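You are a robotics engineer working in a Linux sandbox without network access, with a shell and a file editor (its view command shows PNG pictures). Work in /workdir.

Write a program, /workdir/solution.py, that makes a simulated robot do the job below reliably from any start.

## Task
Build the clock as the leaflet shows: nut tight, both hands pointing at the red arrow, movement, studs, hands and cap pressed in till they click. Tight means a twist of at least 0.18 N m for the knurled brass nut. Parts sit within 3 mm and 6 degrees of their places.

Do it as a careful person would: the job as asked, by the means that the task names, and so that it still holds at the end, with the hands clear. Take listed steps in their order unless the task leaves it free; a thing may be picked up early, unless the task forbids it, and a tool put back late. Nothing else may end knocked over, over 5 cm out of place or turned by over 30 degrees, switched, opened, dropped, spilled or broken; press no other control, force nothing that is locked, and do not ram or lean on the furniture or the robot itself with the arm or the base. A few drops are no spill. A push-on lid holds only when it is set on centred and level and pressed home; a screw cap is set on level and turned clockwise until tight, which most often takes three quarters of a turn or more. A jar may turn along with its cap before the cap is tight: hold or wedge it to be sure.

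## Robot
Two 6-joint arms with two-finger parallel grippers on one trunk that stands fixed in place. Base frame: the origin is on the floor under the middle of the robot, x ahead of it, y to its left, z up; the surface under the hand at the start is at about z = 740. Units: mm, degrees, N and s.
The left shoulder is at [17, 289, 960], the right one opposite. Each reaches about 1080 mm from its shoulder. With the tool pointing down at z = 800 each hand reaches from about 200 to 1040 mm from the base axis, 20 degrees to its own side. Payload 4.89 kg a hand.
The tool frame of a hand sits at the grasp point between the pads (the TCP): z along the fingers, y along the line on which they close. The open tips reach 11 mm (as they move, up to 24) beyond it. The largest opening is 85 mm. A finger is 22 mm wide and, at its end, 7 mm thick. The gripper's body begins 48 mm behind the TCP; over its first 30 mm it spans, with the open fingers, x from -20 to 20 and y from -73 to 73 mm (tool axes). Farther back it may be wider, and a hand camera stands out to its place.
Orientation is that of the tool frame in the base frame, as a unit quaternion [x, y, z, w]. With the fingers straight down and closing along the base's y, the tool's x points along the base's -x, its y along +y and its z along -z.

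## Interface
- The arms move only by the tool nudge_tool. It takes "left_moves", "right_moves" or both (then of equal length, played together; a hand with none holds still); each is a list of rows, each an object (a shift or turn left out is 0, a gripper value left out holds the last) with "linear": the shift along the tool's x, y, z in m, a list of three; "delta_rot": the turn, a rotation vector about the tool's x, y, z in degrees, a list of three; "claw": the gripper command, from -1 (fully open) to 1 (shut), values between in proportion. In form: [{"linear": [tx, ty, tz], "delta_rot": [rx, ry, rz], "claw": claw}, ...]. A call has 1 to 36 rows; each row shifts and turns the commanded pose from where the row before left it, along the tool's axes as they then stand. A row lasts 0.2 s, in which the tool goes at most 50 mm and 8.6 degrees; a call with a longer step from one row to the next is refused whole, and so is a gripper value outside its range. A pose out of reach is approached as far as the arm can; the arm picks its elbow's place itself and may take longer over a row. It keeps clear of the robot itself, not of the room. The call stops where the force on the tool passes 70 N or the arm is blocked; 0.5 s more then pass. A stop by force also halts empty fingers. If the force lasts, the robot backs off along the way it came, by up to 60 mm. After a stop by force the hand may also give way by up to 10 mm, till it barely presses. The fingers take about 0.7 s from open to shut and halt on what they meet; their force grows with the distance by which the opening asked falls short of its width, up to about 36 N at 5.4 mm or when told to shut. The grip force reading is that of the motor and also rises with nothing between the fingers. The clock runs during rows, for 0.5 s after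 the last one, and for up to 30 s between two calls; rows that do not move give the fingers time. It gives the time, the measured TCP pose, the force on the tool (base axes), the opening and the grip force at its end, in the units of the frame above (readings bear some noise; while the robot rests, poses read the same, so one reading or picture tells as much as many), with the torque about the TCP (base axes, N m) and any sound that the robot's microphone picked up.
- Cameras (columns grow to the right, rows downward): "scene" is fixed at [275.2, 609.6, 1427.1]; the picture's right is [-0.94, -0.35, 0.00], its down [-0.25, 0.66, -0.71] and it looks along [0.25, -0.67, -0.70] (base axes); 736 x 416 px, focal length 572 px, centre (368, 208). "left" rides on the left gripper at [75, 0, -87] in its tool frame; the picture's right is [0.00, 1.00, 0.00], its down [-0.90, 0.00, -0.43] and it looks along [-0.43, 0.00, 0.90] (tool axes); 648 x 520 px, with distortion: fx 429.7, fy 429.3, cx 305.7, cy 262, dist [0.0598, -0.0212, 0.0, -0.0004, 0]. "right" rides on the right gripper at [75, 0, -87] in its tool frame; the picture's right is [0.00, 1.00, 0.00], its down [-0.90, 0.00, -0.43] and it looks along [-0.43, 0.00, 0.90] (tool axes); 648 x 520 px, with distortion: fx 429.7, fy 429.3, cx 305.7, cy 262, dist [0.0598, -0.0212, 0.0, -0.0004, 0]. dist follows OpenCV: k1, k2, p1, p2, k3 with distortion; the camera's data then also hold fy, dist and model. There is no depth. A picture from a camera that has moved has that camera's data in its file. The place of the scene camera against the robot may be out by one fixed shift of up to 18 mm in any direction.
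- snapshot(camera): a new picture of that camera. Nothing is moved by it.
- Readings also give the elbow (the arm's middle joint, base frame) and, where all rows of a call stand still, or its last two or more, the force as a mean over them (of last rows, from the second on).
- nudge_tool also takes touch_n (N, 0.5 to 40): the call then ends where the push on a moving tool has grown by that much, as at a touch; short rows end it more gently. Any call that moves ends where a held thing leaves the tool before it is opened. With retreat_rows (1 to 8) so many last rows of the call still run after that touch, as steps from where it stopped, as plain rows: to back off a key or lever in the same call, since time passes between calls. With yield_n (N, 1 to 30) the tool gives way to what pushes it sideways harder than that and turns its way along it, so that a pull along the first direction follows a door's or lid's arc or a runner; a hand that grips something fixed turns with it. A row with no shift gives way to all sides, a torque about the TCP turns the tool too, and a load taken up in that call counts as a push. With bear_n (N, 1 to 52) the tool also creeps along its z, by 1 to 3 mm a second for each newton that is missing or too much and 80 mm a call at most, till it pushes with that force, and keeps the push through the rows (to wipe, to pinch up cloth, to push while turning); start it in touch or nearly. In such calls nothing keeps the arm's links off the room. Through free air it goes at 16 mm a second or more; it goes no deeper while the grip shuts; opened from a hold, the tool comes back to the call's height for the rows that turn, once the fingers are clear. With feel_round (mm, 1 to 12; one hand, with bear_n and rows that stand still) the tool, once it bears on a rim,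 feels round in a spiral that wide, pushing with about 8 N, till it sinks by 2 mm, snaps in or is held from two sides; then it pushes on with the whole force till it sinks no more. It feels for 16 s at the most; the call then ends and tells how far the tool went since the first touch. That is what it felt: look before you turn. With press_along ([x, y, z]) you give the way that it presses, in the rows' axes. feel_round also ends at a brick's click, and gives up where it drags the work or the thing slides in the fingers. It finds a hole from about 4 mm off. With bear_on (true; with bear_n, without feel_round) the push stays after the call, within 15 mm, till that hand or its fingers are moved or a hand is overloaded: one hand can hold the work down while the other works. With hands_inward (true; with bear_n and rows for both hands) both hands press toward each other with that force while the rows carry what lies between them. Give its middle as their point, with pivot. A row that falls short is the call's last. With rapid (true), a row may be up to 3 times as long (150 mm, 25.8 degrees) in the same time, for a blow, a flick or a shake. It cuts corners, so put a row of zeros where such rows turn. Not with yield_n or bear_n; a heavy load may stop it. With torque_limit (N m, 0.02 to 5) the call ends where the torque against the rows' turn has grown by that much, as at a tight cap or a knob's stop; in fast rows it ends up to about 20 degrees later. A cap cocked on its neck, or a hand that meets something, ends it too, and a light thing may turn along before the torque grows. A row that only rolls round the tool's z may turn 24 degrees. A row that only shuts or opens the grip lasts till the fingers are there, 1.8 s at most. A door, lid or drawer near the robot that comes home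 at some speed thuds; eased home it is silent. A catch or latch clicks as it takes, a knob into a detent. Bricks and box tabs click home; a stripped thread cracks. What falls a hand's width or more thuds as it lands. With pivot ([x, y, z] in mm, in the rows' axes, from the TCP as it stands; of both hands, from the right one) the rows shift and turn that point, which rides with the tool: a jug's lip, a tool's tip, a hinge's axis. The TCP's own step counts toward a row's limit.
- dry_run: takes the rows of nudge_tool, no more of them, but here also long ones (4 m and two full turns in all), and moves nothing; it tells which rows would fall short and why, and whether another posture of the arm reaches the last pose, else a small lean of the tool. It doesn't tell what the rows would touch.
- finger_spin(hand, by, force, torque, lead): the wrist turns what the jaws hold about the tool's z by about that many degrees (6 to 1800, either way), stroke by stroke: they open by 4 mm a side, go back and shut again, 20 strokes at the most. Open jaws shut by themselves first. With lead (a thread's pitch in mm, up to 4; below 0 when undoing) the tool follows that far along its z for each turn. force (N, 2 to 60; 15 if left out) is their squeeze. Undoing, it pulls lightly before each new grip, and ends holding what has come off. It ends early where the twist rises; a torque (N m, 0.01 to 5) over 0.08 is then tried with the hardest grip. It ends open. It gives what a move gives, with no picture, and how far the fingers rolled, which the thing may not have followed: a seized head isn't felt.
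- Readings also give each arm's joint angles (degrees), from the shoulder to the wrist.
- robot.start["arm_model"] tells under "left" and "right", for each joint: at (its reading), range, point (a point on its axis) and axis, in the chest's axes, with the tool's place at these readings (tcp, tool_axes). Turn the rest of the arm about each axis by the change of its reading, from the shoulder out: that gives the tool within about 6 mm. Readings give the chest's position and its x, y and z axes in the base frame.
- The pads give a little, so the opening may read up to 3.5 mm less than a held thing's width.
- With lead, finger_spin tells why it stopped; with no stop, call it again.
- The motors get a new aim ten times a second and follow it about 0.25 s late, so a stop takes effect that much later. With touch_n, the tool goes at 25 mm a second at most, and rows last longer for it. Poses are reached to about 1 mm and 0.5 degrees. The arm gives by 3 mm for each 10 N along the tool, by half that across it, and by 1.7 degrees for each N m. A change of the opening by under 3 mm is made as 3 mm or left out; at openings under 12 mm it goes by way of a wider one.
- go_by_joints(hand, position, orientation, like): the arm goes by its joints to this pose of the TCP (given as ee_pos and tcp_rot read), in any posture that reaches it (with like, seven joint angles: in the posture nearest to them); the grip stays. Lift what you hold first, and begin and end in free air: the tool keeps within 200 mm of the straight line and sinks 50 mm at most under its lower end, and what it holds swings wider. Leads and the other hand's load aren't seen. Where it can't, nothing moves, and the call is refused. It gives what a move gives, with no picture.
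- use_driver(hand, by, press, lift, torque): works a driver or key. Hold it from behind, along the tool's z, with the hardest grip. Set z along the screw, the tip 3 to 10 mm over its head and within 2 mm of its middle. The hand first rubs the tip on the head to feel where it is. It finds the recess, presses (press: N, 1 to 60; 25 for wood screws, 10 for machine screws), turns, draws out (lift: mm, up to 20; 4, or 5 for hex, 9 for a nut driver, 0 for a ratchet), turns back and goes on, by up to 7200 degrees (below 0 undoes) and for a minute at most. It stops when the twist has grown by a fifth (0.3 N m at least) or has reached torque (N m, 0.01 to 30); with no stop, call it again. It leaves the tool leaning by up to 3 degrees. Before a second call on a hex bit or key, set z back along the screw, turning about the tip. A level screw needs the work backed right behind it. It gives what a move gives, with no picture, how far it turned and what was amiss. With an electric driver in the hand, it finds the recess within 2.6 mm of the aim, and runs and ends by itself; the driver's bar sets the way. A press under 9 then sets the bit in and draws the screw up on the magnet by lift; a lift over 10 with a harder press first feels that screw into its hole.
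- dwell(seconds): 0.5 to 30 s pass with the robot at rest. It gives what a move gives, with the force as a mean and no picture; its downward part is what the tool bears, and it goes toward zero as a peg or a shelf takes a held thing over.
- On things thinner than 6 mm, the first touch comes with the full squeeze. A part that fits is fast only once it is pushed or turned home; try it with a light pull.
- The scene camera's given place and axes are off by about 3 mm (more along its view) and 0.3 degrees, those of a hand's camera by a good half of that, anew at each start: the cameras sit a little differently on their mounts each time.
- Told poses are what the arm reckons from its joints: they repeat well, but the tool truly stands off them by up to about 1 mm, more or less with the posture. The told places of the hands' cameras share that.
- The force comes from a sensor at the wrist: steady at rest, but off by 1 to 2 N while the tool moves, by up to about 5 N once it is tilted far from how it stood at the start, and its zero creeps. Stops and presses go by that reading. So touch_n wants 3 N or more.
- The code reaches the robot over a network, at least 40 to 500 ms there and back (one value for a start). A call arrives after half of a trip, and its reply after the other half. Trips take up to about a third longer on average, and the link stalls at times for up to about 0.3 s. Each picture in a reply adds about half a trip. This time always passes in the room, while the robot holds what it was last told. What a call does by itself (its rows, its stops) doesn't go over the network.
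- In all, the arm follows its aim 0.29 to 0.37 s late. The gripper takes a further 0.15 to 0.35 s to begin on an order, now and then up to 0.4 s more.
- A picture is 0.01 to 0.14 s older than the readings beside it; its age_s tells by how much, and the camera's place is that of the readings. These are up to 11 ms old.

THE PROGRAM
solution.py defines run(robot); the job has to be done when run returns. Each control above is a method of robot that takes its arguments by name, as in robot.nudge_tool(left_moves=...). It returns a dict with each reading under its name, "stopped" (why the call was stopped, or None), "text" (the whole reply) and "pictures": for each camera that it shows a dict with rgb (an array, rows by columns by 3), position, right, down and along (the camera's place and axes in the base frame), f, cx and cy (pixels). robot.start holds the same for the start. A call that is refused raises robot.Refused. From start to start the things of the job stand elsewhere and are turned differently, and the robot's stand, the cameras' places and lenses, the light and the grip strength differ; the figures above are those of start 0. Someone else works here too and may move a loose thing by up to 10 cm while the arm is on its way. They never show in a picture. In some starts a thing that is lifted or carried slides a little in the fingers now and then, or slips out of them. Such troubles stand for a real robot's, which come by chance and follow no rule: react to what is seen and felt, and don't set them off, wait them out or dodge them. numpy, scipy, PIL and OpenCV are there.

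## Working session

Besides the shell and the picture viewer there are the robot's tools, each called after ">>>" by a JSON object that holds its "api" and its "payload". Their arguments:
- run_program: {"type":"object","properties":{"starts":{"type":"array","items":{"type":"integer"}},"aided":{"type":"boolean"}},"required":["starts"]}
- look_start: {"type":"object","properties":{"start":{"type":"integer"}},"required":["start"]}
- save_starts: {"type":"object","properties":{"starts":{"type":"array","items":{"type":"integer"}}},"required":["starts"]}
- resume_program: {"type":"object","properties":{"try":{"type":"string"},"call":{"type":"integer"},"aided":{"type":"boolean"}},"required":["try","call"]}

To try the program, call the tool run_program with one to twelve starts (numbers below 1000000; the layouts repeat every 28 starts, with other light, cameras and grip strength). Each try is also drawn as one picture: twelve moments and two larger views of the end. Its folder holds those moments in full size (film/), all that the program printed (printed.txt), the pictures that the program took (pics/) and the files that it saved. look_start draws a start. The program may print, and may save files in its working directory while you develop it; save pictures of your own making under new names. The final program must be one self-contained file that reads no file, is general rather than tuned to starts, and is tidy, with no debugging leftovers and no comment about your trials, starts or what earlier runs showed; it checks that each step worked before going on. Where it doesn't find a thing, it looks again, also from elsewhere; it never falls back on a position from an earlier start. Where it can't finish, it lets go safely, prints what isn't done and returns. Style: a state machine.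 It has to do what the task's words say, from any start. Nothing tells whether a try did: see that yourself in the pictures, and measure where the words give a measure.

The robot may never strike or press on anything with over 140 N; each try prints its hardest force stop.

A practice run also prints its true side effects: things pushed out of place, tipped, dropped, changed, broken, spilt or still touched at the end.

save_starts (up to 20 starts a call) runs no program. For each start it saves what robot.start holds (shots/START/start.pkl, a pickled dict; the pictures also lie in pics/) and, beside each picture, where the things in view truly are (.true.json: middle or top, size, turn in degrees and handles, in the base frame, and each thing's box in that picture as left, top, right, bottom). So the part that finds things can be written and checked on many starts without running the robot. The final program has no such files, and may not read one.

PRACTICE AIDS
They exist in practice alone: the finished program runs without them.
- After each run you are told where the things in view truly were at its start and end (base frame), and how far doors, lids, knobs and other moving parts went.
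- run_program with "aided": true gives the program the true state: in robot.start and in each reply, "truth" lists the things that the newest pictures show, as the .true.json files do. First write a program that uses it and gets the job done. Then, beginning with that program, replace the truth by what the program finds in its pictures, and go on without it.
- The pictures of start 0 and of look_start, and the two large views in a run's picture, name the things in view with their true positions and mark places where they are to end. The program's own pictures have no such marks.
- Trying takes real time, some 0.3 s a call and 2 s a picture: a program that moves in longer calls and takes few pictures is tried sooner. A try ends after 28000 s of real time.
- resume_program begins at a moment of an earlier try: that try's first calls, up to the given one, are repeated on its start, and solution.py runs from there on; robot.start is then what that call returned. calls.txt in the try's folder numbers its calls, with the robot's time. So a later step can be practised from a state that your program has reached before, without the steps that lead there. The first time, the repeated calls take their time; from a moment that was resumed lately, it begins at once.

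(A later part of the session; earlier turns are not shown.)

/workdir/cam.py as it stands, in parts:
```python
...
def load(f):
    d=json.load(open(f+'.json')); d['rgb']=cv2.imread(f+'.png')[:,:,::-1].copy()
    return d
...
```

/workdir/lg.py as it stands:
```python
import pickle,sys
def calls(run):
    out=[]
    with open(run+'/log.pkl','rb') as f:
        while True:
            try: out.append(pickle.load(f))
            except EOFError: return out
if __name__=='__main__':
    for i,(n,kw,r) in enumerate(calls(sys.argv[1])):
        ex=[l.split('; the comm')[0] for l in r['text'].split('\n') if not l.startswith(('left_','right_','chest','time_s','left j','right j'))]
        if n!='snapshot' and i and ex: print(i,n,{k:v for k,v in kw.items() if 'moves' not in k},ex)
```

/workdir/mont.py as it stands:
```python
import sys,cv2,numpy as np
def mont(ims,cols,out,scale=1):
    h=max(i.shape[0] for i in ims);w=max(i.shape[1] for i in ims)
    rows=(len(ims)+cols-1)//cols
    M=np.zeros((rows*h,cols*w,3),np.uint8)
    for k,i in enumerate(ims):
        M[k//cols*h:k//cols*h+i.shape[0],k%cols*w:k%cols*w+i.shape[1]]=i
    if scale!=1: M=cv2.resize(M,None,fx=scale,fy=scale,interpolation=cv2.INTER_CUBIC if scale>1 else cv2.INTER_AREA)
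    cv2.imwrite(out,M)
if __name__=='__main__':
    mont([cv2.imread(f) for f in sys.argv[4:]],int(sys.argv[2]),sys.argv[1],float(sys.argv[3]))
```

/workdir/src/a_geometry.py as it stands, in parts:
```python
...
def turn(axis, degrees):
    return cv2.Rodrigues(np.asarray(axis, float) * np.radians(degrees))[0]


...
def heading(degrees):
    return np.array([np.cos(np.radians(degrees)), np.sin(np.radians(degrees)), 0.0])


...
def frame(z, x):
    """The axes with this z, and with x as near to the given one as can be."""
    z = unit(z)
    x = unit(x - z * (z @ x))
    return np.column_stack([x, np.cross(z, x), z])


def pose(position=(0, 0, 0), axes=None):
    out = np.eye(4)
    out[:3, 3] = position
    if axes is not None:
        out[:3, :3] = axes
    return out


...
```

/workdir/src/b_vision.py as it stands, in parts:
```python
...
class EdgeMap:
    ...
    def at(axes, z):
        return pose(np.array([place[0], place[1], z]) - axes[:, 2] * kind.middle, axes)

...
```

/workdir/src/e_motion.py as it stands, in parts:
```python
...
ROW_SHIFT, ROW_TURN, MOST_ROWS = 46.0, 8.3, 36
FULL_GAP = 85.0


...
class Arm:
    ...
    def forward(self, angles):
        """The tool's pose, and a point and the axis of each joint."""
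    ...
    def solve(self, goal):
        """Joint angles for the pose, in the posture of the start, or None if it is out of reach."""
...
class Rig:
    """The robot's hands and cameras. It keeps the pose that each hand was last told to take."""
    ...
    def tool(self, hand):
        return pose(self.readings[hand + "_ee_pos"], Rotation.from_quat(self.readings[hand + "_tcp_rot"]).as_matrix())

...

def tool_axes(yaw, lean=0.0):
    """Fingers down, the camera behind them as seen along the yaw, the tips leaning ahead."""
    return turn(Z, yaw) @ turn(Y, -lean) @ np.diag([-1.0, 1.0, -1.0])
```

```bash
cd /workdir && cat > t.py <<'E'
from dev import *
st=pickle.load(open('shots/0/start.pkl','rb'))
class R: start=st
rig=Rig(R)
out=[]
for x in (450,520,600):
  for y in (-80,0,80):
    for z in (880,):
      for b in (-70,-60,-50,-40,-30):
        for t in (0,12,24):
          zg=heading(b)*np.cos(np.radians(t))-Z*np.sin(np.radians(t))
          H=np.array([x,y,z],float)
          g=pose(H-24*zg,frame(zg,Z)); r=pose(H+24*zg,frame(-zg,np.cross(Z,zg)))
          sol=[]
          for h,T in (('left',g),('right',r),('right',r@pose((0,0,-60)))):
              q=None
              for roll in (0,180,90):
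                  q=rig.arms[h].solve(T@pose(axes=turn(Z,roll)))
                  if q is not None: break
              sol.append(q)
          if any(q is None for q in sol): continue
          low=min(rig.arms[h].forward(q)[1][3:,2].min() for h,q in zip(('left','right','right'),sol))
          m=min(min(q[4],180-q[4]) for q in sol)
          out.append((m,x,y,z,b,t,low,sol[0].round(),sol[1].round()))
out.sort(key=lambda o:-o[0])
for o in out[:25]: print(round(o[0]),*o[1:6],round(o[6]),*o[7:])
print(st['arm_model']['left'])
E
time python3 t.py
```

```text
57 520 -80 880 -30 24 788 [ 39.  42. 122. 230.  99.   4.] [ 7. 75. 48.  3. 57. 73.]
56 450 -80 880 -30 24 788 [ 46.  41. 128. 234. 105.   7.] [ 8. 67. 67. 14. 56. 72.]
55 520 -80 880 -30 12 833 [ 40.  52. 119. 249. 100.   2.] [ 6. 68. 53. 16. 55. 81.]
54 520 -80 880 -30 0 780 [ 40.  60. 113. 264. 100.  -0.] [ 6. 60. 60. 30. 54. 90.]
54 450 -80 880 -30 12 833 [ 47.  51. 125. 253. 106.   4.] [ 7. 59. 72. 26. 54. 81.]
50 520 -80 880 -40 24 788 [ 34.  42. 124. 232.  84.  -3.] [ 4. 71. 57.  6. 50. 68.]
50 450 -80 880 -40 24 788 [ 40.  40. 131. 237.  90.  -0.] [ 5. 64. 74. 16. 50. 68.]
50 450 0 880 -30 24 788 [ 36.  39. 139. 244.  96.   3.] [15. 71. 57.  6. 50. 68.]
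49 520 0 880 -30 12 833 [ 30.  51. 130. 258.  90.  -0.] [13. 72. 43.  9. 49. 79.]
48 520 -80 880 -40 12 833 [ 33.  51. 122. 251.  84.  -1.] [ 3. 63. 63. 20. 48. 79.]
47 450 -80 880 -40 12 833 [ 40.  51. 128. 257.  90.  -0.] [ 4. 56. 79. 29. 47. 79.]
47 450 0 880 -30 12 833 [ 37.  51. 136. 265.  97.   1.] [14. 63. 63. 20. 47. 79.]
47 600 -80 880 -40 0 780 [ 28.  61. 107. 259.  78.  -0.] [ 3. 66. 46. 23. 47. 90.]
47 520 -80 880 -40 0 780 [ 33.  60. 116. 266.  83.   0.] [ 3. 55. 69. 35. 47. 90.]
45 520 0 880 -40 24 788 [ 23.  40. 134. 239.  75.  -7.] [11. 76. 47. -3. 45. 63.]
44 450 80 880 -30 24 788 [ 22.  41. 150. 256.  83.  -3.] [21. 78. 42. -5. 44. 63.]
44 600 -80 880 -50 24 788 [ 24.  44. 115. 223.  66. 169.] [ 2. 79. 41. -6. 44. 63.]
44 520 -80 880 -50 24 788 [ 28.  41. 125. 231.  70.  -9.] [ 2. 68. 65.  7. 44. 63.]
44 450 -80 880 -50 24 788 [ 33.  40. 132. 237.  75.  -7.] [ 2. 61. 82. 17. 44. 62.]
44 450 0 880 -40 24 788 [ 29.  39. 141. 246.  80.  -5.] [12. 68. 66.  7. 44. 62.]
41 520 0 880 -40 12 833 [ 22.  51. 131. 259.  73.  -4.] [10. 67. 55. 13. 41. 76.]
41 600 0 880 -40 0 780 [ 18.  60. 116. 266.  68.   0.] [ 9. 70. 38. 18. 41. 90.]
41 600 -80 880 -50 12 833 [ 23.  53. 113. 242.  63.  -6.] [ 1. 69. 50. 11. 41. 76.]
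41 520 -80 880 -50 12 833 [ 27.  51. 122. 250.  68.  -5.] [ 1. 59. 72. 23. 41. 76.]
41 450 -80 880 -50 12 833 [ 32.  51. 130. 258.  73.  -4.] [ 1. 53. 87. 31. 41. 76.]
{'at': [18.16, 10.54, 0.0, 93.88, 104.48, 89.99, 18.19], 'range': [[-170.0, 170.0], [-95.0, 112.0], [0.0, 0.0], [2.0, 164.0], [-66.0, 273.0], [-170.0, 170.0], [-175.0, 175.0]], 'point': [[60.0, 420.0, 0.0], [17.0, 288.9, 0.0], [17.0, 288.9, 0.0], [131.7, 389.1, 417.8], [492.4, 270.8, 320.1], [452.8, 150.1, 320.1], [547.9, 118.9, 220.2]], 'axis': [[0.0, 0.0, -1.0], [0.3117, 0.9502, 0.0], [0.0, 0.0, 0.0], [0.3117, 0.9502, 0.0], [-0.3117, -0.9502, 0.0], [0.9502, -0.3117, 0.0009], [-0.0008, 0.0005, 1.0]], 'slides': [False, False, False, False, False, False, False], 'tcp': [548.1, 118.8, 78.2], 'tool_axes': [[-1.0, -0.0005, -0.0008], [-0.0005, 1.0, -0.0005], [0.0008, -0.0005, -1.0]]}
real	0m6.388s
user	0m6.243s
sys	0m0.198s
```

```bash
cd /workdir && cat > src/a_geometry.py <<'E'
"""Builds the resin clock in the order of its leaflet.

Lengths are in mm and angles in degrees, in the base frame unless said otherwise.
A pose is a 4 x 4 matrix. A part's z axis points up when it sits in the clock,
and its x axis then points at the dial's red arrow.
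"""
import itertools
from collections import namedtuple
from dataclasses import dataclass
from enum import Enum, auto
from functools import cached_property, lru_cache

import cv2
import numpy as np
from scipy.optimize import least_squares
from scipy.spatial import ConvexHull
from scipy.spatial.transform import Rotation

X, Y, Z = np.eye(3)
TABLE = 740.0
HANDS = ("left", "right")
SIDE = {"left": 1.0, "right": -1.0}
OTHER = {"left": "right", "right": "left"}


# ---------------------------------------------------------------- geometry

def unit(v):
    return np.asarray(v, float) / np.linalg.norm(v)


def turn(axis, degrees):
    return cv2.Rodrigues(np.asarray(axis, float) * np.radians(degrees))[0]


def turn_vector(matrix):
    return Rotation.from_matrix(matrix).as_rotvec(degrees=True)


def angle_between(a, b):
    return float(np.degrees(np.arccos(np.clip(unit(a) @ unit(b), -1, 1))))


def wrapped(degrees):
    return (degrees + 180.0) % 360.0 - 180.0


def heading(degrees):
    return np.array([np.cos(np.radians(degrees)), np.sin(np.radians(degrees)), 0.0])


def bearing(v):
    return float(np.degrees(np.arctan2(v[1], v[0])))


def frame(z, x):
    """The axes with this z, and with x as near to the given one as can be."""
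    z = unit(z)
    x = unit(x - z * (z @ x))
    return np.column_stack([x, np.cross(z, x), z])


def pose(position=(0, 0, 0), axes=None):
    out = np.eye(4)
    out[:3, 3] = position
    if axes is not None:
        out[:3, :3] = axes
    return out


def shifted(at, by):
    return pose(at[:3, 3] + by, at[:3, :3])


def carry(at, points):
    return np.asarray(points, float) @ at[:3, :3].T + at[:3, 3]


def inverse(at):
    return pose(-at[:3, :3].T @ at[:3, 3], at[:3, :3].T)


def level_distance(a, b):
    return float(np.hypot(a[0] - b[0], a[1] - b[1]))


def laid_on(own, seen, weights):
    """The pose on the table that brings its own points nearest to the places where they are seen."""
    own, seen = (np.array([complex(*point[:2]) for point in points]) for points in (own, seen))
    own_middle, seen_middle = np.average(own, weights=weights), np.average(seen, weights=weights)
    angle = np.angle(np.sum(weights * (seen - seen_middle) * np.conj(own - own_middle)))
    origin = seen_middle - own_middle * np.exp(1j * angle)
    return pose((origin.real, origin.imag, TABLE), turn(Z, np.degrees(angle)))


def lathe(*profile, sides=32):
    """Corner points of a convex turned piece with this (radius, z) profile."""
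    a = np.linspace(0, 2 * np.pi, sides, endpoint=False)
    return np.vstack([np.column_stack([r * np.cos(a), r * np.sin(a), np.full(sides, z)])
                      for r, z in profile])


def prism(outline, *levels):
    return np.array([(x, y, z) for z in levels for x, y in outline], float)


def block(xs, ys, zs):
    return np.array(list(itertools.product(xs, ys, zs)), float)


def face_planes(points):
    equations = ConvexHull(points).equations
    return equations[np.unique(equations.round(2), axis=0, return_index=True)[1]]


class Solid:
    """A convex body that may stand in the way of the fingers or of a camera."""

    def __init__(self, points):
        self.points = points
        self.low, self.high = points.min(0), points.max(0)

    @cached_property
    def faces(self):
        return face_planes(self.points)

    @cached_property
    def column(self):
        """The faces of the body together with all the room under it."""
        return face_planes(np.vstack([self.points, self.points * (1, 1, 0)]))

    def clearance(self, points, enough):
        """How far the nearest point stays from the body and the room under it, up to enough."""
        near = (points < self.high + enough).all(1) & (points[:, :2] > self.low[:2] - enough).all(1)
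        if not near.any():
            return enough
        return min(enough, float((points[near] @ self.column[:, :3].T + self.column[:, 3]).max(1).min()))

    def crossed(self, eye, ends):
        """Which of the lines from the eye to the ends pass through the body."""
        at_eye = self.faces[:, :3] @ eye + self.faces[:, 3]
        rates = (ends - eye) @ self.faces[:, :3].T
        shares = -at_eye / np.where(rates == 0, 1e-9, rates)
        return np.where(rates < 0, shares, 0).max(1) < np.where(rates >= 0, shares, 1).min(1).clip(max=1)


def clearance(points, solids, enough):
    return min([enough, points[:, 2].min() - TABLE] + [solid.clearance(points, enough) for solid in solids])


# ---------------------------------------------------------------- the kit

DIAL_RADIUS, DIAL_HEIGHT = 95.0, 16.0
HOLE_RING, HOLE_CHAMFER = 77.0, 1.2
HEAD, PIN = 12.0, 8.0
CASE_OUTLINE = [(18, -6), (18, 6), (6, 18), (-14, 18), (-18, 14), (-18, -14), (-14, -18), (6, -18)]


@dataclass(frozen=True, eq=False)
class Kind:
    """One sort of part. Its levels are taken along its own z axis."""
    name: str
    colour: str
    pieces: tuple           # convex, the main one first
    width: float            # of the round piece that it is set in by
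    tips: tuple             # levels on it that the finger tips may reach, the best first
    seat: float             # its level over the dial's foot in the finished clock
    straddle: float         # the opening at which the finger tips bear on its top
    handle: float = None    # the level up to which a hand covers it that passes it on
    pin: float = 0.0
    clicks: bool = True
    keyed: bool = False

    @cached_property
    def points(self):
        return np.vstack(self.pieces)

    @cached_property
    def top(self):
        return float(self.pieces[0][:, 2].max())

    @cached_property
    def middle(self):
        return self.top / 2

    @cached_property
    def radius(self):
        return float(np.hypot(*self.pieces[0][:, :2].T).max())

    @cached_property
    def size(self):
        return float(np.linalg.norm(self.points - Z * self.middle, axis=1).max())


def stud(name, colour, width, pin):
    r, p = width / 2, pin / 2
    pieces = (lathe((r - 0.3, 0), (r, 0.4), (r, HEAD - 1.5), (r - 1.2, HEAD), sides=24),
              lathe((p, 0), (p, 0.8 - PIN), (p - 0.7, -PIN), sides=16))
    return Kind(name, colour, pieces, width, (2.5,), DIAL_HEIGHT, 0.0, handle=-1.5, pin=pin)


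def clock_hand(name, width, blade, length, seat, straddle):
    tip = [(length - blade / 2 + blade / 2 * np.cos(a), blade / 2 * np.sin(a))
           for a in np.linspace(-np.pi / 2, np.pi / 2, 9)]
    pieces = (lathe((width / 2, 0), (width / 2, 7), sides=24),
              prism([(0, blade / 2), (0, -blade / 2)] + tip, 3, 7))
    return Kind(name, "dark", pieces, width, (1.0,), seat, straddle, keyed=True)


MOVEMENT = Kind("movement", "works",
                (prism(CASE_OUTLINE, 0.2, 16), lathe((4.4, 16), (4.4, 32), sides=16),
                 lathe((2.1, 39.5), (2.1, 52), sides=12)),
                9.0, (19.0,), 7.0, 14.0, handle=14.0, keyed=True)
COVER = Kind("cover", "yellow", (lathe((28.5, 0), (28.5, 9.2), (27.7, 10), sides=48),),
             57.0, (2.5,), 17.0, 24.0, clicks=False)
WASHER = Kind("washer", "steel", (lathe((12, 0), (12, 3)),), 24.0, (-3.0, 0.7), 27.0, 14.0, clicks=False)
NUT = Kind("nut", "brass", (lathe((14, 0), (14, 8)),), 28.0, (1.5,), 30.0, 16.0, clicks=False)
TEAL = stud("teal stud", "teal", 21.0, 8.6)
ORANGE = stud("orange stud", "orange", 15.6, 6.3)
HOUR = clock_hand("hour hand", 17.0, 10.0, 45.5, 38.5, 10.0)
MINUTE = clock_hand("minute hand", 14.2, 8.0, 66.0, 46.5, 7.0)
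CAP = Kind("cap", "red", (lathe((7.8, 0), (7.8, 11.5), (6.6, 13), sides=24),),
           15.6, (2.0,), 53.5, 0.0, handle=5.0)
KINDS = (COVER, MOVEMENT, HOUR, MINUTE, WASHER, NUT, CAP, TEAL, ORANGE)


@dataclass(eq=False)
class Part:
    kind: Kind
    pose: np.ndarray
    misfit: float = 0.0

    @property
    def middle(self):
        return carry(self.pose, Z * self.kind.middle)

    @property
    def axis(self):
        return self.pose[:3, 2]

    @property
    def tilt(self):
        return angle_between(self.axis, Z)

    @property
    def points(self):
        return carry(self.pose, self.kind.points)

    @property
    def pieces(self):
        return [carry(self.pose, piece) for piece in self.kind.pieces]

    @cached_property
    def solids(self):
        return [Solid(piece) for piece in self.pieces]


def hole_places(dial):
    """The twelve stud holes at the dial's top, clockwise from the arrow."""
    return carry(dial, [HOLE_RING * heading(-30 * k) + DIAL_HEIGHT * Z for k in range(12)])


def hole_kind(k):
    return TEAL if k % 3 == 0 else ORANGE


class Step(namedtuple("Step", "kind hole", defaults=(None,))):
    """One part of the leaflet: on the spindle, or in a stud hole."""

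    def seat(self, dial):
        place = 0 * Z if self.hole is None else HOLE_RING * heading(-30 * self.hole)
        return dial @ pose(place + self.kind.seat * Z)

    def __str__(self):
        return self.kind.name + ("" if self.hole is None else f" at {self.hole or 12} o'clock")


LEAFLET = ([Step(kind) for kind in (MOVEMENT, COVER, WASHER, NUT)]
           + [Step(kind, k) for kind in (TEAL, ORANGE) for k in range(12) if hole_kind(k) is kind]
           + [Step(kind) for kind in (HOUR, MINUTE, CAP)])


# ---------------------------------------------------------------- the gripper

CAMERA_PLACE = np.array([75.0, 0.0, -87.0])
FINGER_HALF_WIDTH = 11.0
FULL_GAP = 85.0


def tip_reach(gap):
    """How far the finger tips stand beyond the TCP at this opening."""
    return float(np.sqrt(57.15 ** 2 - (gap / 2 - 6) ** 2) - 32.85)


def finger_pieces(gap):
    """Convex pieces that cover the fingers, in tool axes; each has its far face's corners first."""
    tip, g = tip_reach(gap), gap / 2

    def face(half_width, inner, outer, z):
        return block((-half_width, half_width), (inner, outer), (z,))

    pad = np.vstack([face(11, g, g + 7.2, tip), face(11, g, g + 7.2, tip - 38)])
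    back = np.vstack([face(8, g + 5, g + 14.5, tip - 4), face(14, g + 1, g + 20, tip - 36)])
    links = np.vstack([face(14, g + 1, g + 42, tip - 36), face(20, min(g, 8), 80, -52)])
    return [piece * (1, sign, 1) for sign in (1, -1) for piece in (pad, back, links)]


def skin(corners, counts):
    """A net of points on the faces of a piece with eight corners."""
    shares = np.array(list(itertools.product(*(np.linspace(0, 1, n) for n in counts))))
    shares = shares[((shares == 0) | (shares == 1)).any(1)]
    weights = [np.prod(np.where(corner, shares, 1 - shares), axis=1) for corner in block(*[(0, 1)] * 3)]
    return np.transpose(weights) @ corners


@lru_cache(maxsize=None)
def gripper_points(gap):
    """Points on the fingers, the gripper's body and its camera, in tool axes."""
    fingers = [skin(piece, counts) for piece, counts in zip(finger_pieces(gap), [(7, 7, 2), (7, 5, 3), (3, 3, 6)] * 2)]
    camera = skin(block((-25, 25), (-28, 28), (-25, 22)) + CAMERA_PLACE, (4, 4, 3))
    return np.vstack(fingers + [camera, lathe((42, -75), (45, -120), (50, -180), sides=12)])


def tool_axes(yaw, lean=0.0):
    """Fingers down, the camera behind them as seen along the yaw, the tips leaning ahead."""
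    return turn(Z, yaw) @ turn(Y, -lean) @ np.diag([-1.0, 1.0, -1.0])
E
python3 - <<'E'
import re
p='/workdir/src/e_motion.py'; s=open(p).read()
s=s[:s.index('\n\ndef tool_axes')]
s=s.replace("FULL_GAP = 85.0\n","")
open(p,'w').write(s)
E
tail -5 src/e_motion.py
```

```text
            if all(row_count(self.tool(hand), goal, 12.0) < 0.3 for hand, goal in goals.items()):
                return
            if stopped:
                raise Trouble(f"a move was stopped: {stopped}")
        raise Trouble("a hand didn't get to its place")
```

```bash
cd /workdir && cat > src/b_vision.py <<'E'


# ---------------------------------------------------------------- pictures

def log_colours(rgb):
    """Redness, yellowness and lightness of each pixel; the first two don't change in shade."""
    r, g, b = np.moveaxis(np.log(rgb + 4.0), -1, 0)
    return np.stack([r - g, g - b, g])


def least(*terms):
    return np.minimum.reduce(terms)


def darkness(red, yellow, light):
    return least(-0.42 - light - red, -0.45 - 0.35 * (light + red) - 2.2 * yellow, 0.25 - np.abs(red + 0.15))


# Each rule is positive on its colour; the arguments are taken against the table's wood.
COLOURS = {
    "teal": lambda red, yellow, light: -0.40 - red,
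    "orange": lambda red, yellow, light: least(red - 0.25, yellow + 0.07, 0.22 + 0.55 * red - yellow),
    "red": lambda red, yellow, light: least(red - 0.42, 0.02 - yellow + 0.08 * red),
    "yellow": lambda red, yellow, light: least(yellow - 0.15, 0.05 + 0.6 * yellow - red),
    "brass": lambda red, yellow, light: least(yellow - 0.22, 0.6 * yellow - 0.05 - red),
    "steel": lambda red, yellow, light: least(-0.10 - yellow - 0.5 * red, red + 0.35, light + 0.9),
    "pale": lambda red, yellow, light: least(-0.15 - yellow, red + 0.35, light + 0.55),
    "wood": lambda red, yellow, light: least(0.1 - np.abs(red), 0.13 - np.abs(yellow), light + 0.45),
    "hole": lambda red, yellow, light: -0.8 - light,
    "dark": darkness,
    "works": lambda red, yellow, light: np.maximum(darkness(red, yellow, light),
                                                   least(yellow - 0.2, 0.9 * yellow - red)),
}


def fill_holes(mask, largest):
    for contour in cv2.findContours(mask, cv2.RETR_LIST, cv2.CHAIN_APPROX_SIMPLE)[0]:
        if 0 < cv2.contourArea(contour, True) < largest:
            cv2.drawContours(mask, [contour], -1, 1, -1)
    return mask


class View:
    """One picture of a hand's camera, freed of distortion, with the place it was taken from."""

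    def __init__(self, picture, hand, tool, gap, wood=None):
        self.hand, self.tool, self.gap = hand, tool, gap
        self.lens = np.array([[picture["f"], 0, picture["cx"]],
                              [0, picture["fy"], picture["cy"]], [0, 0, 1.0]])
        rgb = cv2.undistort(np.ascontiguousarray(picture["rgb"]), self.lens,
                            np.array(picture["dist"], float))
        self.rgb = cv2.GaussianBlur(rgb.astype(np.float32), (0, 0), 0.7)
        self.told = pose(picture["position"], frame(np.array(picture["along"], float),
                                                    np.array(picture["right"], float)))
        self.correct(np.zeros(6))
        self.logs = log_colours(self.rgb)
        self.wood = np.median(self.logs[:, self.clear_pixels(8)], axis=1) if wood is None else wood
        self.scores = {}

    def correct(self, fix):
        """Applies the error of the camera's mount: a shift in tool axes and a turn of its own."""
        self.position = self.told[:3, 3] + self.tool[:3, :3] @ fix[:3]
        self.axes = self.told[:3, :3] @ turn(fix[3:], 1.0)
        self.matrix = self.lens @ self.axes.T

    def clear_pixels(self, margin):
        """The pixels that lie within the picture and that the fingers don't cover."""
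        frame_ = np.ones(self.rgb.shape[:2], np.uint8)
        frame_[8:-8, 9:-9] = 0
        return (frame_ | self.paint([carry(self.tool, piece) for piece in finger_pieces(self.gap)], margin)) == 0

    @cached_property
    def clear(self):
        return self.clear_pixels(4)

    def project(self, points):
        p = (np.asarray(points, float) - self.position) @ self.matrix.T
        return p[..., :2] / np.maximum(p[..., 2:], 1.0)

    def on_level(self, pixel, z):
        ray = np.linalg.solve(self.matrix, [pixel[0], pixel[1], 1.0])
        return self.position + ray * (z - self.position[2]) / min(ray[2], -0.05)

    def pixel_size(self, point):
        return max(float((point - self.position) @ self.axes[:, 2]), 1.0) / self.lens[0, 0]

    def sample(self, image, points):
        u, v = np.moveaxis(np.rint(self.project(points)).astype(int), -1, 0)
        return image[np.clip(v, 0, image.shape[0] - 1), np.clip(u, 0, image.shape[1] - 1)]

    def sees(self, points):
        return self.sample(self.clear, points)

    def paint(self, pieces, margin):
        """The pixels that these convex pieces cover, and so many more round them."""
        canvas = np.zeros(self.rgb.shape[:2], np.uint8)
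        for piece in pieces:
            hull = cv2.convexHull(np.clip(self.project(piece), -4000, 4000).astype(np.float32))
            cv2.fillConvexPoly(canvas, np.rint(hull * 16).astype(np.int32), 1, shift=4)
        return cv2.dilate(canvas, np.ones((2 * margin + 1,) * 2, np.uint8))

    def score(self, colour):
        if colour not in self.scores:
            against_wood = self.logs - self.wood[:, None, None]
            self.scores[colour] = COLOURS[colour](*against_wood).astype(np.float32)
        return self.scores[colour]

    def mask(self, colour):
        return ((self.score(colour) > 0) & self.clear).astype(np.uint8)

    def flatten(self, image, corner, size, step):
        """The image as it lies on the level of corner, with columns along x and rows along y."""
        to_pixels = self.matrix @ np.column_stack([X * step, Y * step, corner - self.position])
        return cv2.warpPerspective(image, to_pixels, size, flags=cv2.INTER_LINEAR | cv2.WARP_INVERSE_MAP)

    def blobs(self, colour, z):
        """Place on level z and area of each patch of this colour."""
        mask = cv2.morphologyEx(self.mask(colour), cv2.MORPH_OPEN, np.ones((3, 3), np.uint8))
        for contour in cv2.findContours(mask, cv2.RETR_CCOMP, cv2.CHAIN_APPROX_NONE)[0]:
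            m = cv2.moments(contour)
            if m["m00"] > 12 and cv2.contourArea(contour, True) < 0:
                place = self.on_level((m["m10"] / m["m00"], m["m01"] / m["m00"]), z)
                yield place, (m["m00"] + 0.5 * len(contour)) * self.pixel_size(place) ** 2

    def spots(self, kind):
        """The pixels at the middles of patches that have the colour and the girth of this kind."""
        step = self.pixel_size(self.on_level(self.lens[:2, 2], TABLE))
        mask = fill_holes(cv2.medianBlur(self.mask(kind.colour), 3), 400 / step ** 2)
        depth = cv2.GaussianBlur(cv2.distanceTransform(mask, cv2.DIST_L2, 5), (0, 0), 1.5 / step)
        narrowest = kind.radius * (0.25 if kind is MOVEMENT else 0.45)
        window = np.ones((2 * int(narrowest / step) + 3,) * 2, np.uint8)
        peaks = (depth >= cv2.dilate(depth, window)) & (depth > 2)
        return [pixel for pixel in cv2.connectedComponentsWithStats(peaks.astype(np.uint8))[3][1:]
                if narrowest < depth[int(pixel[1]), int(pixel[0])] * self.pixel_size(self.on_level(pixel, TABLE))
                < 1.35 * kind.radius]


def coverage(views, colour, corner, size, step):
    """For a grid on the level of corner: how many views show the colour there, and how many see it."""
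    return (sum(view.flatten(view.mask(colour).astype(np.float32), corner, size, step) for view in views),
            sum(view.flatten(view.clear.astype(np.float32), corner, size, step) for view in views))


# ---------------------------------------------------------------- fitting outlines

class EdgeMap:
    """Signed distance in mm to the edge of a colour, in the piece of a view round a point.

    The edge can't be seen behind the solids, nor next to the alike pieces, which have its colour.
    """

    def __init__(self, view, kind, point, solids=(), alike=()):
        reach = kind.size + 14
        self.view, self.step = view, view.pixel_size(point)
        bundle = point + np.vstack([0 * Z, reach * np.eye(3), -reach * np.eye(3)])
        self.solids = [solid for solid in solids if solid.crossed(view.position, bundle).any()
                       or solid.clearance(point[None], 2 * reach) < 2 * reach]
        self.blurred = view.paint(alike, 3) > 0
        half = int(min(reach / self.step * 1.3, 330)) + 6
        self.zoom = 3 if half < 60 else 2
        self.corner = np.rint(view.project(point)) - half
        window = np.array([[1 / self.zoom, 0, self.corner[0]], [0, 1 / self.zoom, self.corner[1]]])
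        score = cv2.warpAffine(view.score(kind.colour), window, (2 * half * self.zoom,) * 2,
                               flags=cv2.INTER_LINEAR | cv2.WARP_INVERSE_MAP, borderValue=-1)
        mask = fill_holes(cv2.medianBlur((score > 0).astype(np.uint8), 5), 150 / (self.step / self.zoom) ** 2)
        outside = cv2.distanceTransform(1 - mask, cv2.DIST_L2, 5)
        inside = cv2.distanceTransform(mask, cv2.DIST_L2, 5)
        signed = np.clip(np.where(mask > 0, 0.5 - inside, outside - 0.5), -500, 500)
        self.field = cv2.GaussianBlur((signed * self.step / self.zoom).astype(np.float32), (0, 0), 1.0)

    def hidden(self, points):
        eye = self.view.position
        just_before = points + (eye - points) * 2.0 / np.linalg.norm(eye - points, axis=1, keepdims=True)
        return np.any([self.view.sample(self.blurred, points)]
                      + [solid.crossed(eye, just_before) for solid in self.solids], axis=0)

    def distance(self, points):
        at = ((self.view.project(points) - self.corner) * self.zoom).astype(np.float32)
        return cv2.remap(self.field, at[..., 0], at[..., 1], cv2.INTER_LINEAR,
                         borderMode=cv2.BORDER_REPLICATE).astype(float)


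def outline(view, pieces, spacing):
    """Points of the pieces that lie on their joint outline in the view."""
    hulls, rims = [], []
    for piece in pieces:
        pixels = view.project(piece)
        order = cv2.convexHull(pixels.astype(np.float32), returnPoints=False).ravel()
        ring = np.append(order, order[0])
        edges = np.diff(pixels[ring], axis=0)
        lengths = np.hypot(*edges.T) + 1e-9
        run = np.append(0, np.cumsum(lengths))
        marks = np.linspace(0, run[-1], max(8, int(run[-1] / spacing)), endpoint=False)
        rims.append(np.column_stack([np.interp(marks, run, piece[ring, i]) for i in range(3)]))
        normals = np.column_stack([edges[:, 1], -edges[:, 0]]) / lengths[:, None]
        hulls.append((normals, (normals * pixels[order]).sum(1)))
    kept = []
    for i, rim in enumerate(rims):
        pixels, free = view.project(rim), np.ones(len(rim), bool)
        for j, (normals, offsets) in enumerate(hulls):
            if j != i:
                free &= (pixels @ normals.T - offsets).max(1) > 0.5
        kept.append(rim[free])
    return np.vstack(kept)


def moved_by(at, pivot, change):
    """The pose shifted by change[:3] and turned about the pivot by change[3:]."""
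    spin = turn(change[3:], 1.0)
    return pose(pivot + change[:3] + spin @ (at[:3, 3] - pivot), spin @ at[:3, :3])


def freedoms(shifts=(), turns=()):
    """Rows of six numbers: the shifts and turns by which a part is likely to be out."""
    return np.array([np.r_[s, 0, 0, 0] for s in shifts] + [np.r_[0, 0, 0, t] for t in turns])


def fit_outline(part, maps, freedom, rounds=10):
    """Moves the part till its outline lies on the edges in the maps.

    The result's misfit runs from 0 (all of the outline found) to 1 (none of it).
    """
    kind, pivot = part.kind, part.middle
    probes = 0.3 / (np.linalg.norm(freedom[:, :3], axis=1) + np.linalg.norm(freedom[:, 3:], axis=1) * kind.size / 57)
    amounts = np.zeros(len(freedom))
    for i in range(rounds + 1):
        at = moved_by(part.pose, pivot, amounts @ freedom)
        pieces = Part(kind, at).pieces
        nearby = [np.eye(4)] + [moved_by(part.pose, pivot, amounts @ freedom + row * probe) @ inverse(at)
                                for row, probe in zip(freedom, probes) if i < rounds]
        found, widths, in_view = [], [], 0
        for edges in maps:
            points = outline(edges.view, pieces, max(1.5, kind.size / 24 / edges.step))
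            points = points[edges.view.sees(points)]
            in_view += len(points)
            points = points[~edges.hidden(points)]
            if len(points):
                found.append(edges.distance(np.stack([carry(near, points) for near in nearby])))
                widths.append(np.full(len(points), 0.3 + 0.5 * edges.step))
        if sum(map(len, widths)) < 10:
            return Part(kind, at, 1.0)
        found, widths = np.hstack(found), np.concatenate(widths)
        errors = found[0]
        if i == rounds:
            loose = 2 * widths if rounds else 6 * widths
            missed = np.sum(errors ** 2 / (errors ** 2 + loose ** 2)) + 0.3 * (in_view - len(errors))
            return Part(kind, at, float(missed / in_view))
        slopes = (found[1:] - errors).T / probes
        soft = widths * max(1.0, 6.0 * 0.7 ** i)
        weights = 1 / (1 + (errors / soft) ** 2) / (3 * widths) ** 2
        system = slopes.T @ (slopes * weights[:, None]) + np.eye(len(amounts))
        amounts = amounts - np.linalg.solve(system, slopes.T @ (errors * weights) + amounts)


def resting_axes(kind):
    """The ways in which a part of this kind may rest, each as a list of axes that differ by their turn."""
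    def tipped(tilt, step, rolls=(0,)):
        return [turn(Z, a) @ turn(Y, tilt) @ turn(Z, roll) for a in range(0, 360, step) for roll in rolls]

    if kind is MOVEMENT:
        return [tipped(0, 15)] + [tipped(90, 20, (roll,)) for roll in (0, 90, 180, 270, 45, -45)]
    if kind.keyed:
        return [tipped(0, 10)]
    if kind.pin:
        return [tipped(0, 360), tipped(180, 360), tipped(92, 30), tipped(58, 30)]
    return [tipped(0, 360)] + ([tipped(90, 30)] if kind is CAP else [])


def fit_resting(kind, view, pixel, levels, maps):
    """The pose that best explains the maps, for a part that shows at the pixel and rests on one of the levels."""
    slide = [8 * X, 8 * Y, (1.0 if len(maps) > 1 else 0.2) * Z]
    fits = []
    for ways in resting_axes(kind):
        depth = -((kind.points - Z * kind.middle) @ ways[0][2]).min()
        heights = [level + depth for level in levels]
        if kind.pin and ways[0][2, 2] > 0.99:
            heights += [level + kind.middle for level in levels if level > TABLE]
        for height in heights:
            middle = view.on_level(pixel, height)
            guesses = [Part(kind, pose(middle - axes[:, 2] * kind.middle, axes)) for axes in ways]
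            guesses.sort(key=lambda guess: fit_outline(guess, maps, freedoms(slide), 0).misfit)
            for guess in guesses[:4 if kind is MOVEMENT and guess_is_upright(guesses) else 2]:
                turns = [25 * Z] if len(ways) > 1 else []
                fits.append(fit_outline(guess, maps, freedoms(slide, turns), 8))
    return min(fits, key=lambda fit: fit.misfit)
E
python3 - <<'E'
p='/workdir/src/b_vision.py'; s=open(p).read()
s=s.replace("guesses[:4 if kind is MOVEMENT and guess_is_upright(guesses) else 2]","guesses[:1 + len(ways) // 8]")
open(p,'w').write(s)
E
```

```text
(no output)
```

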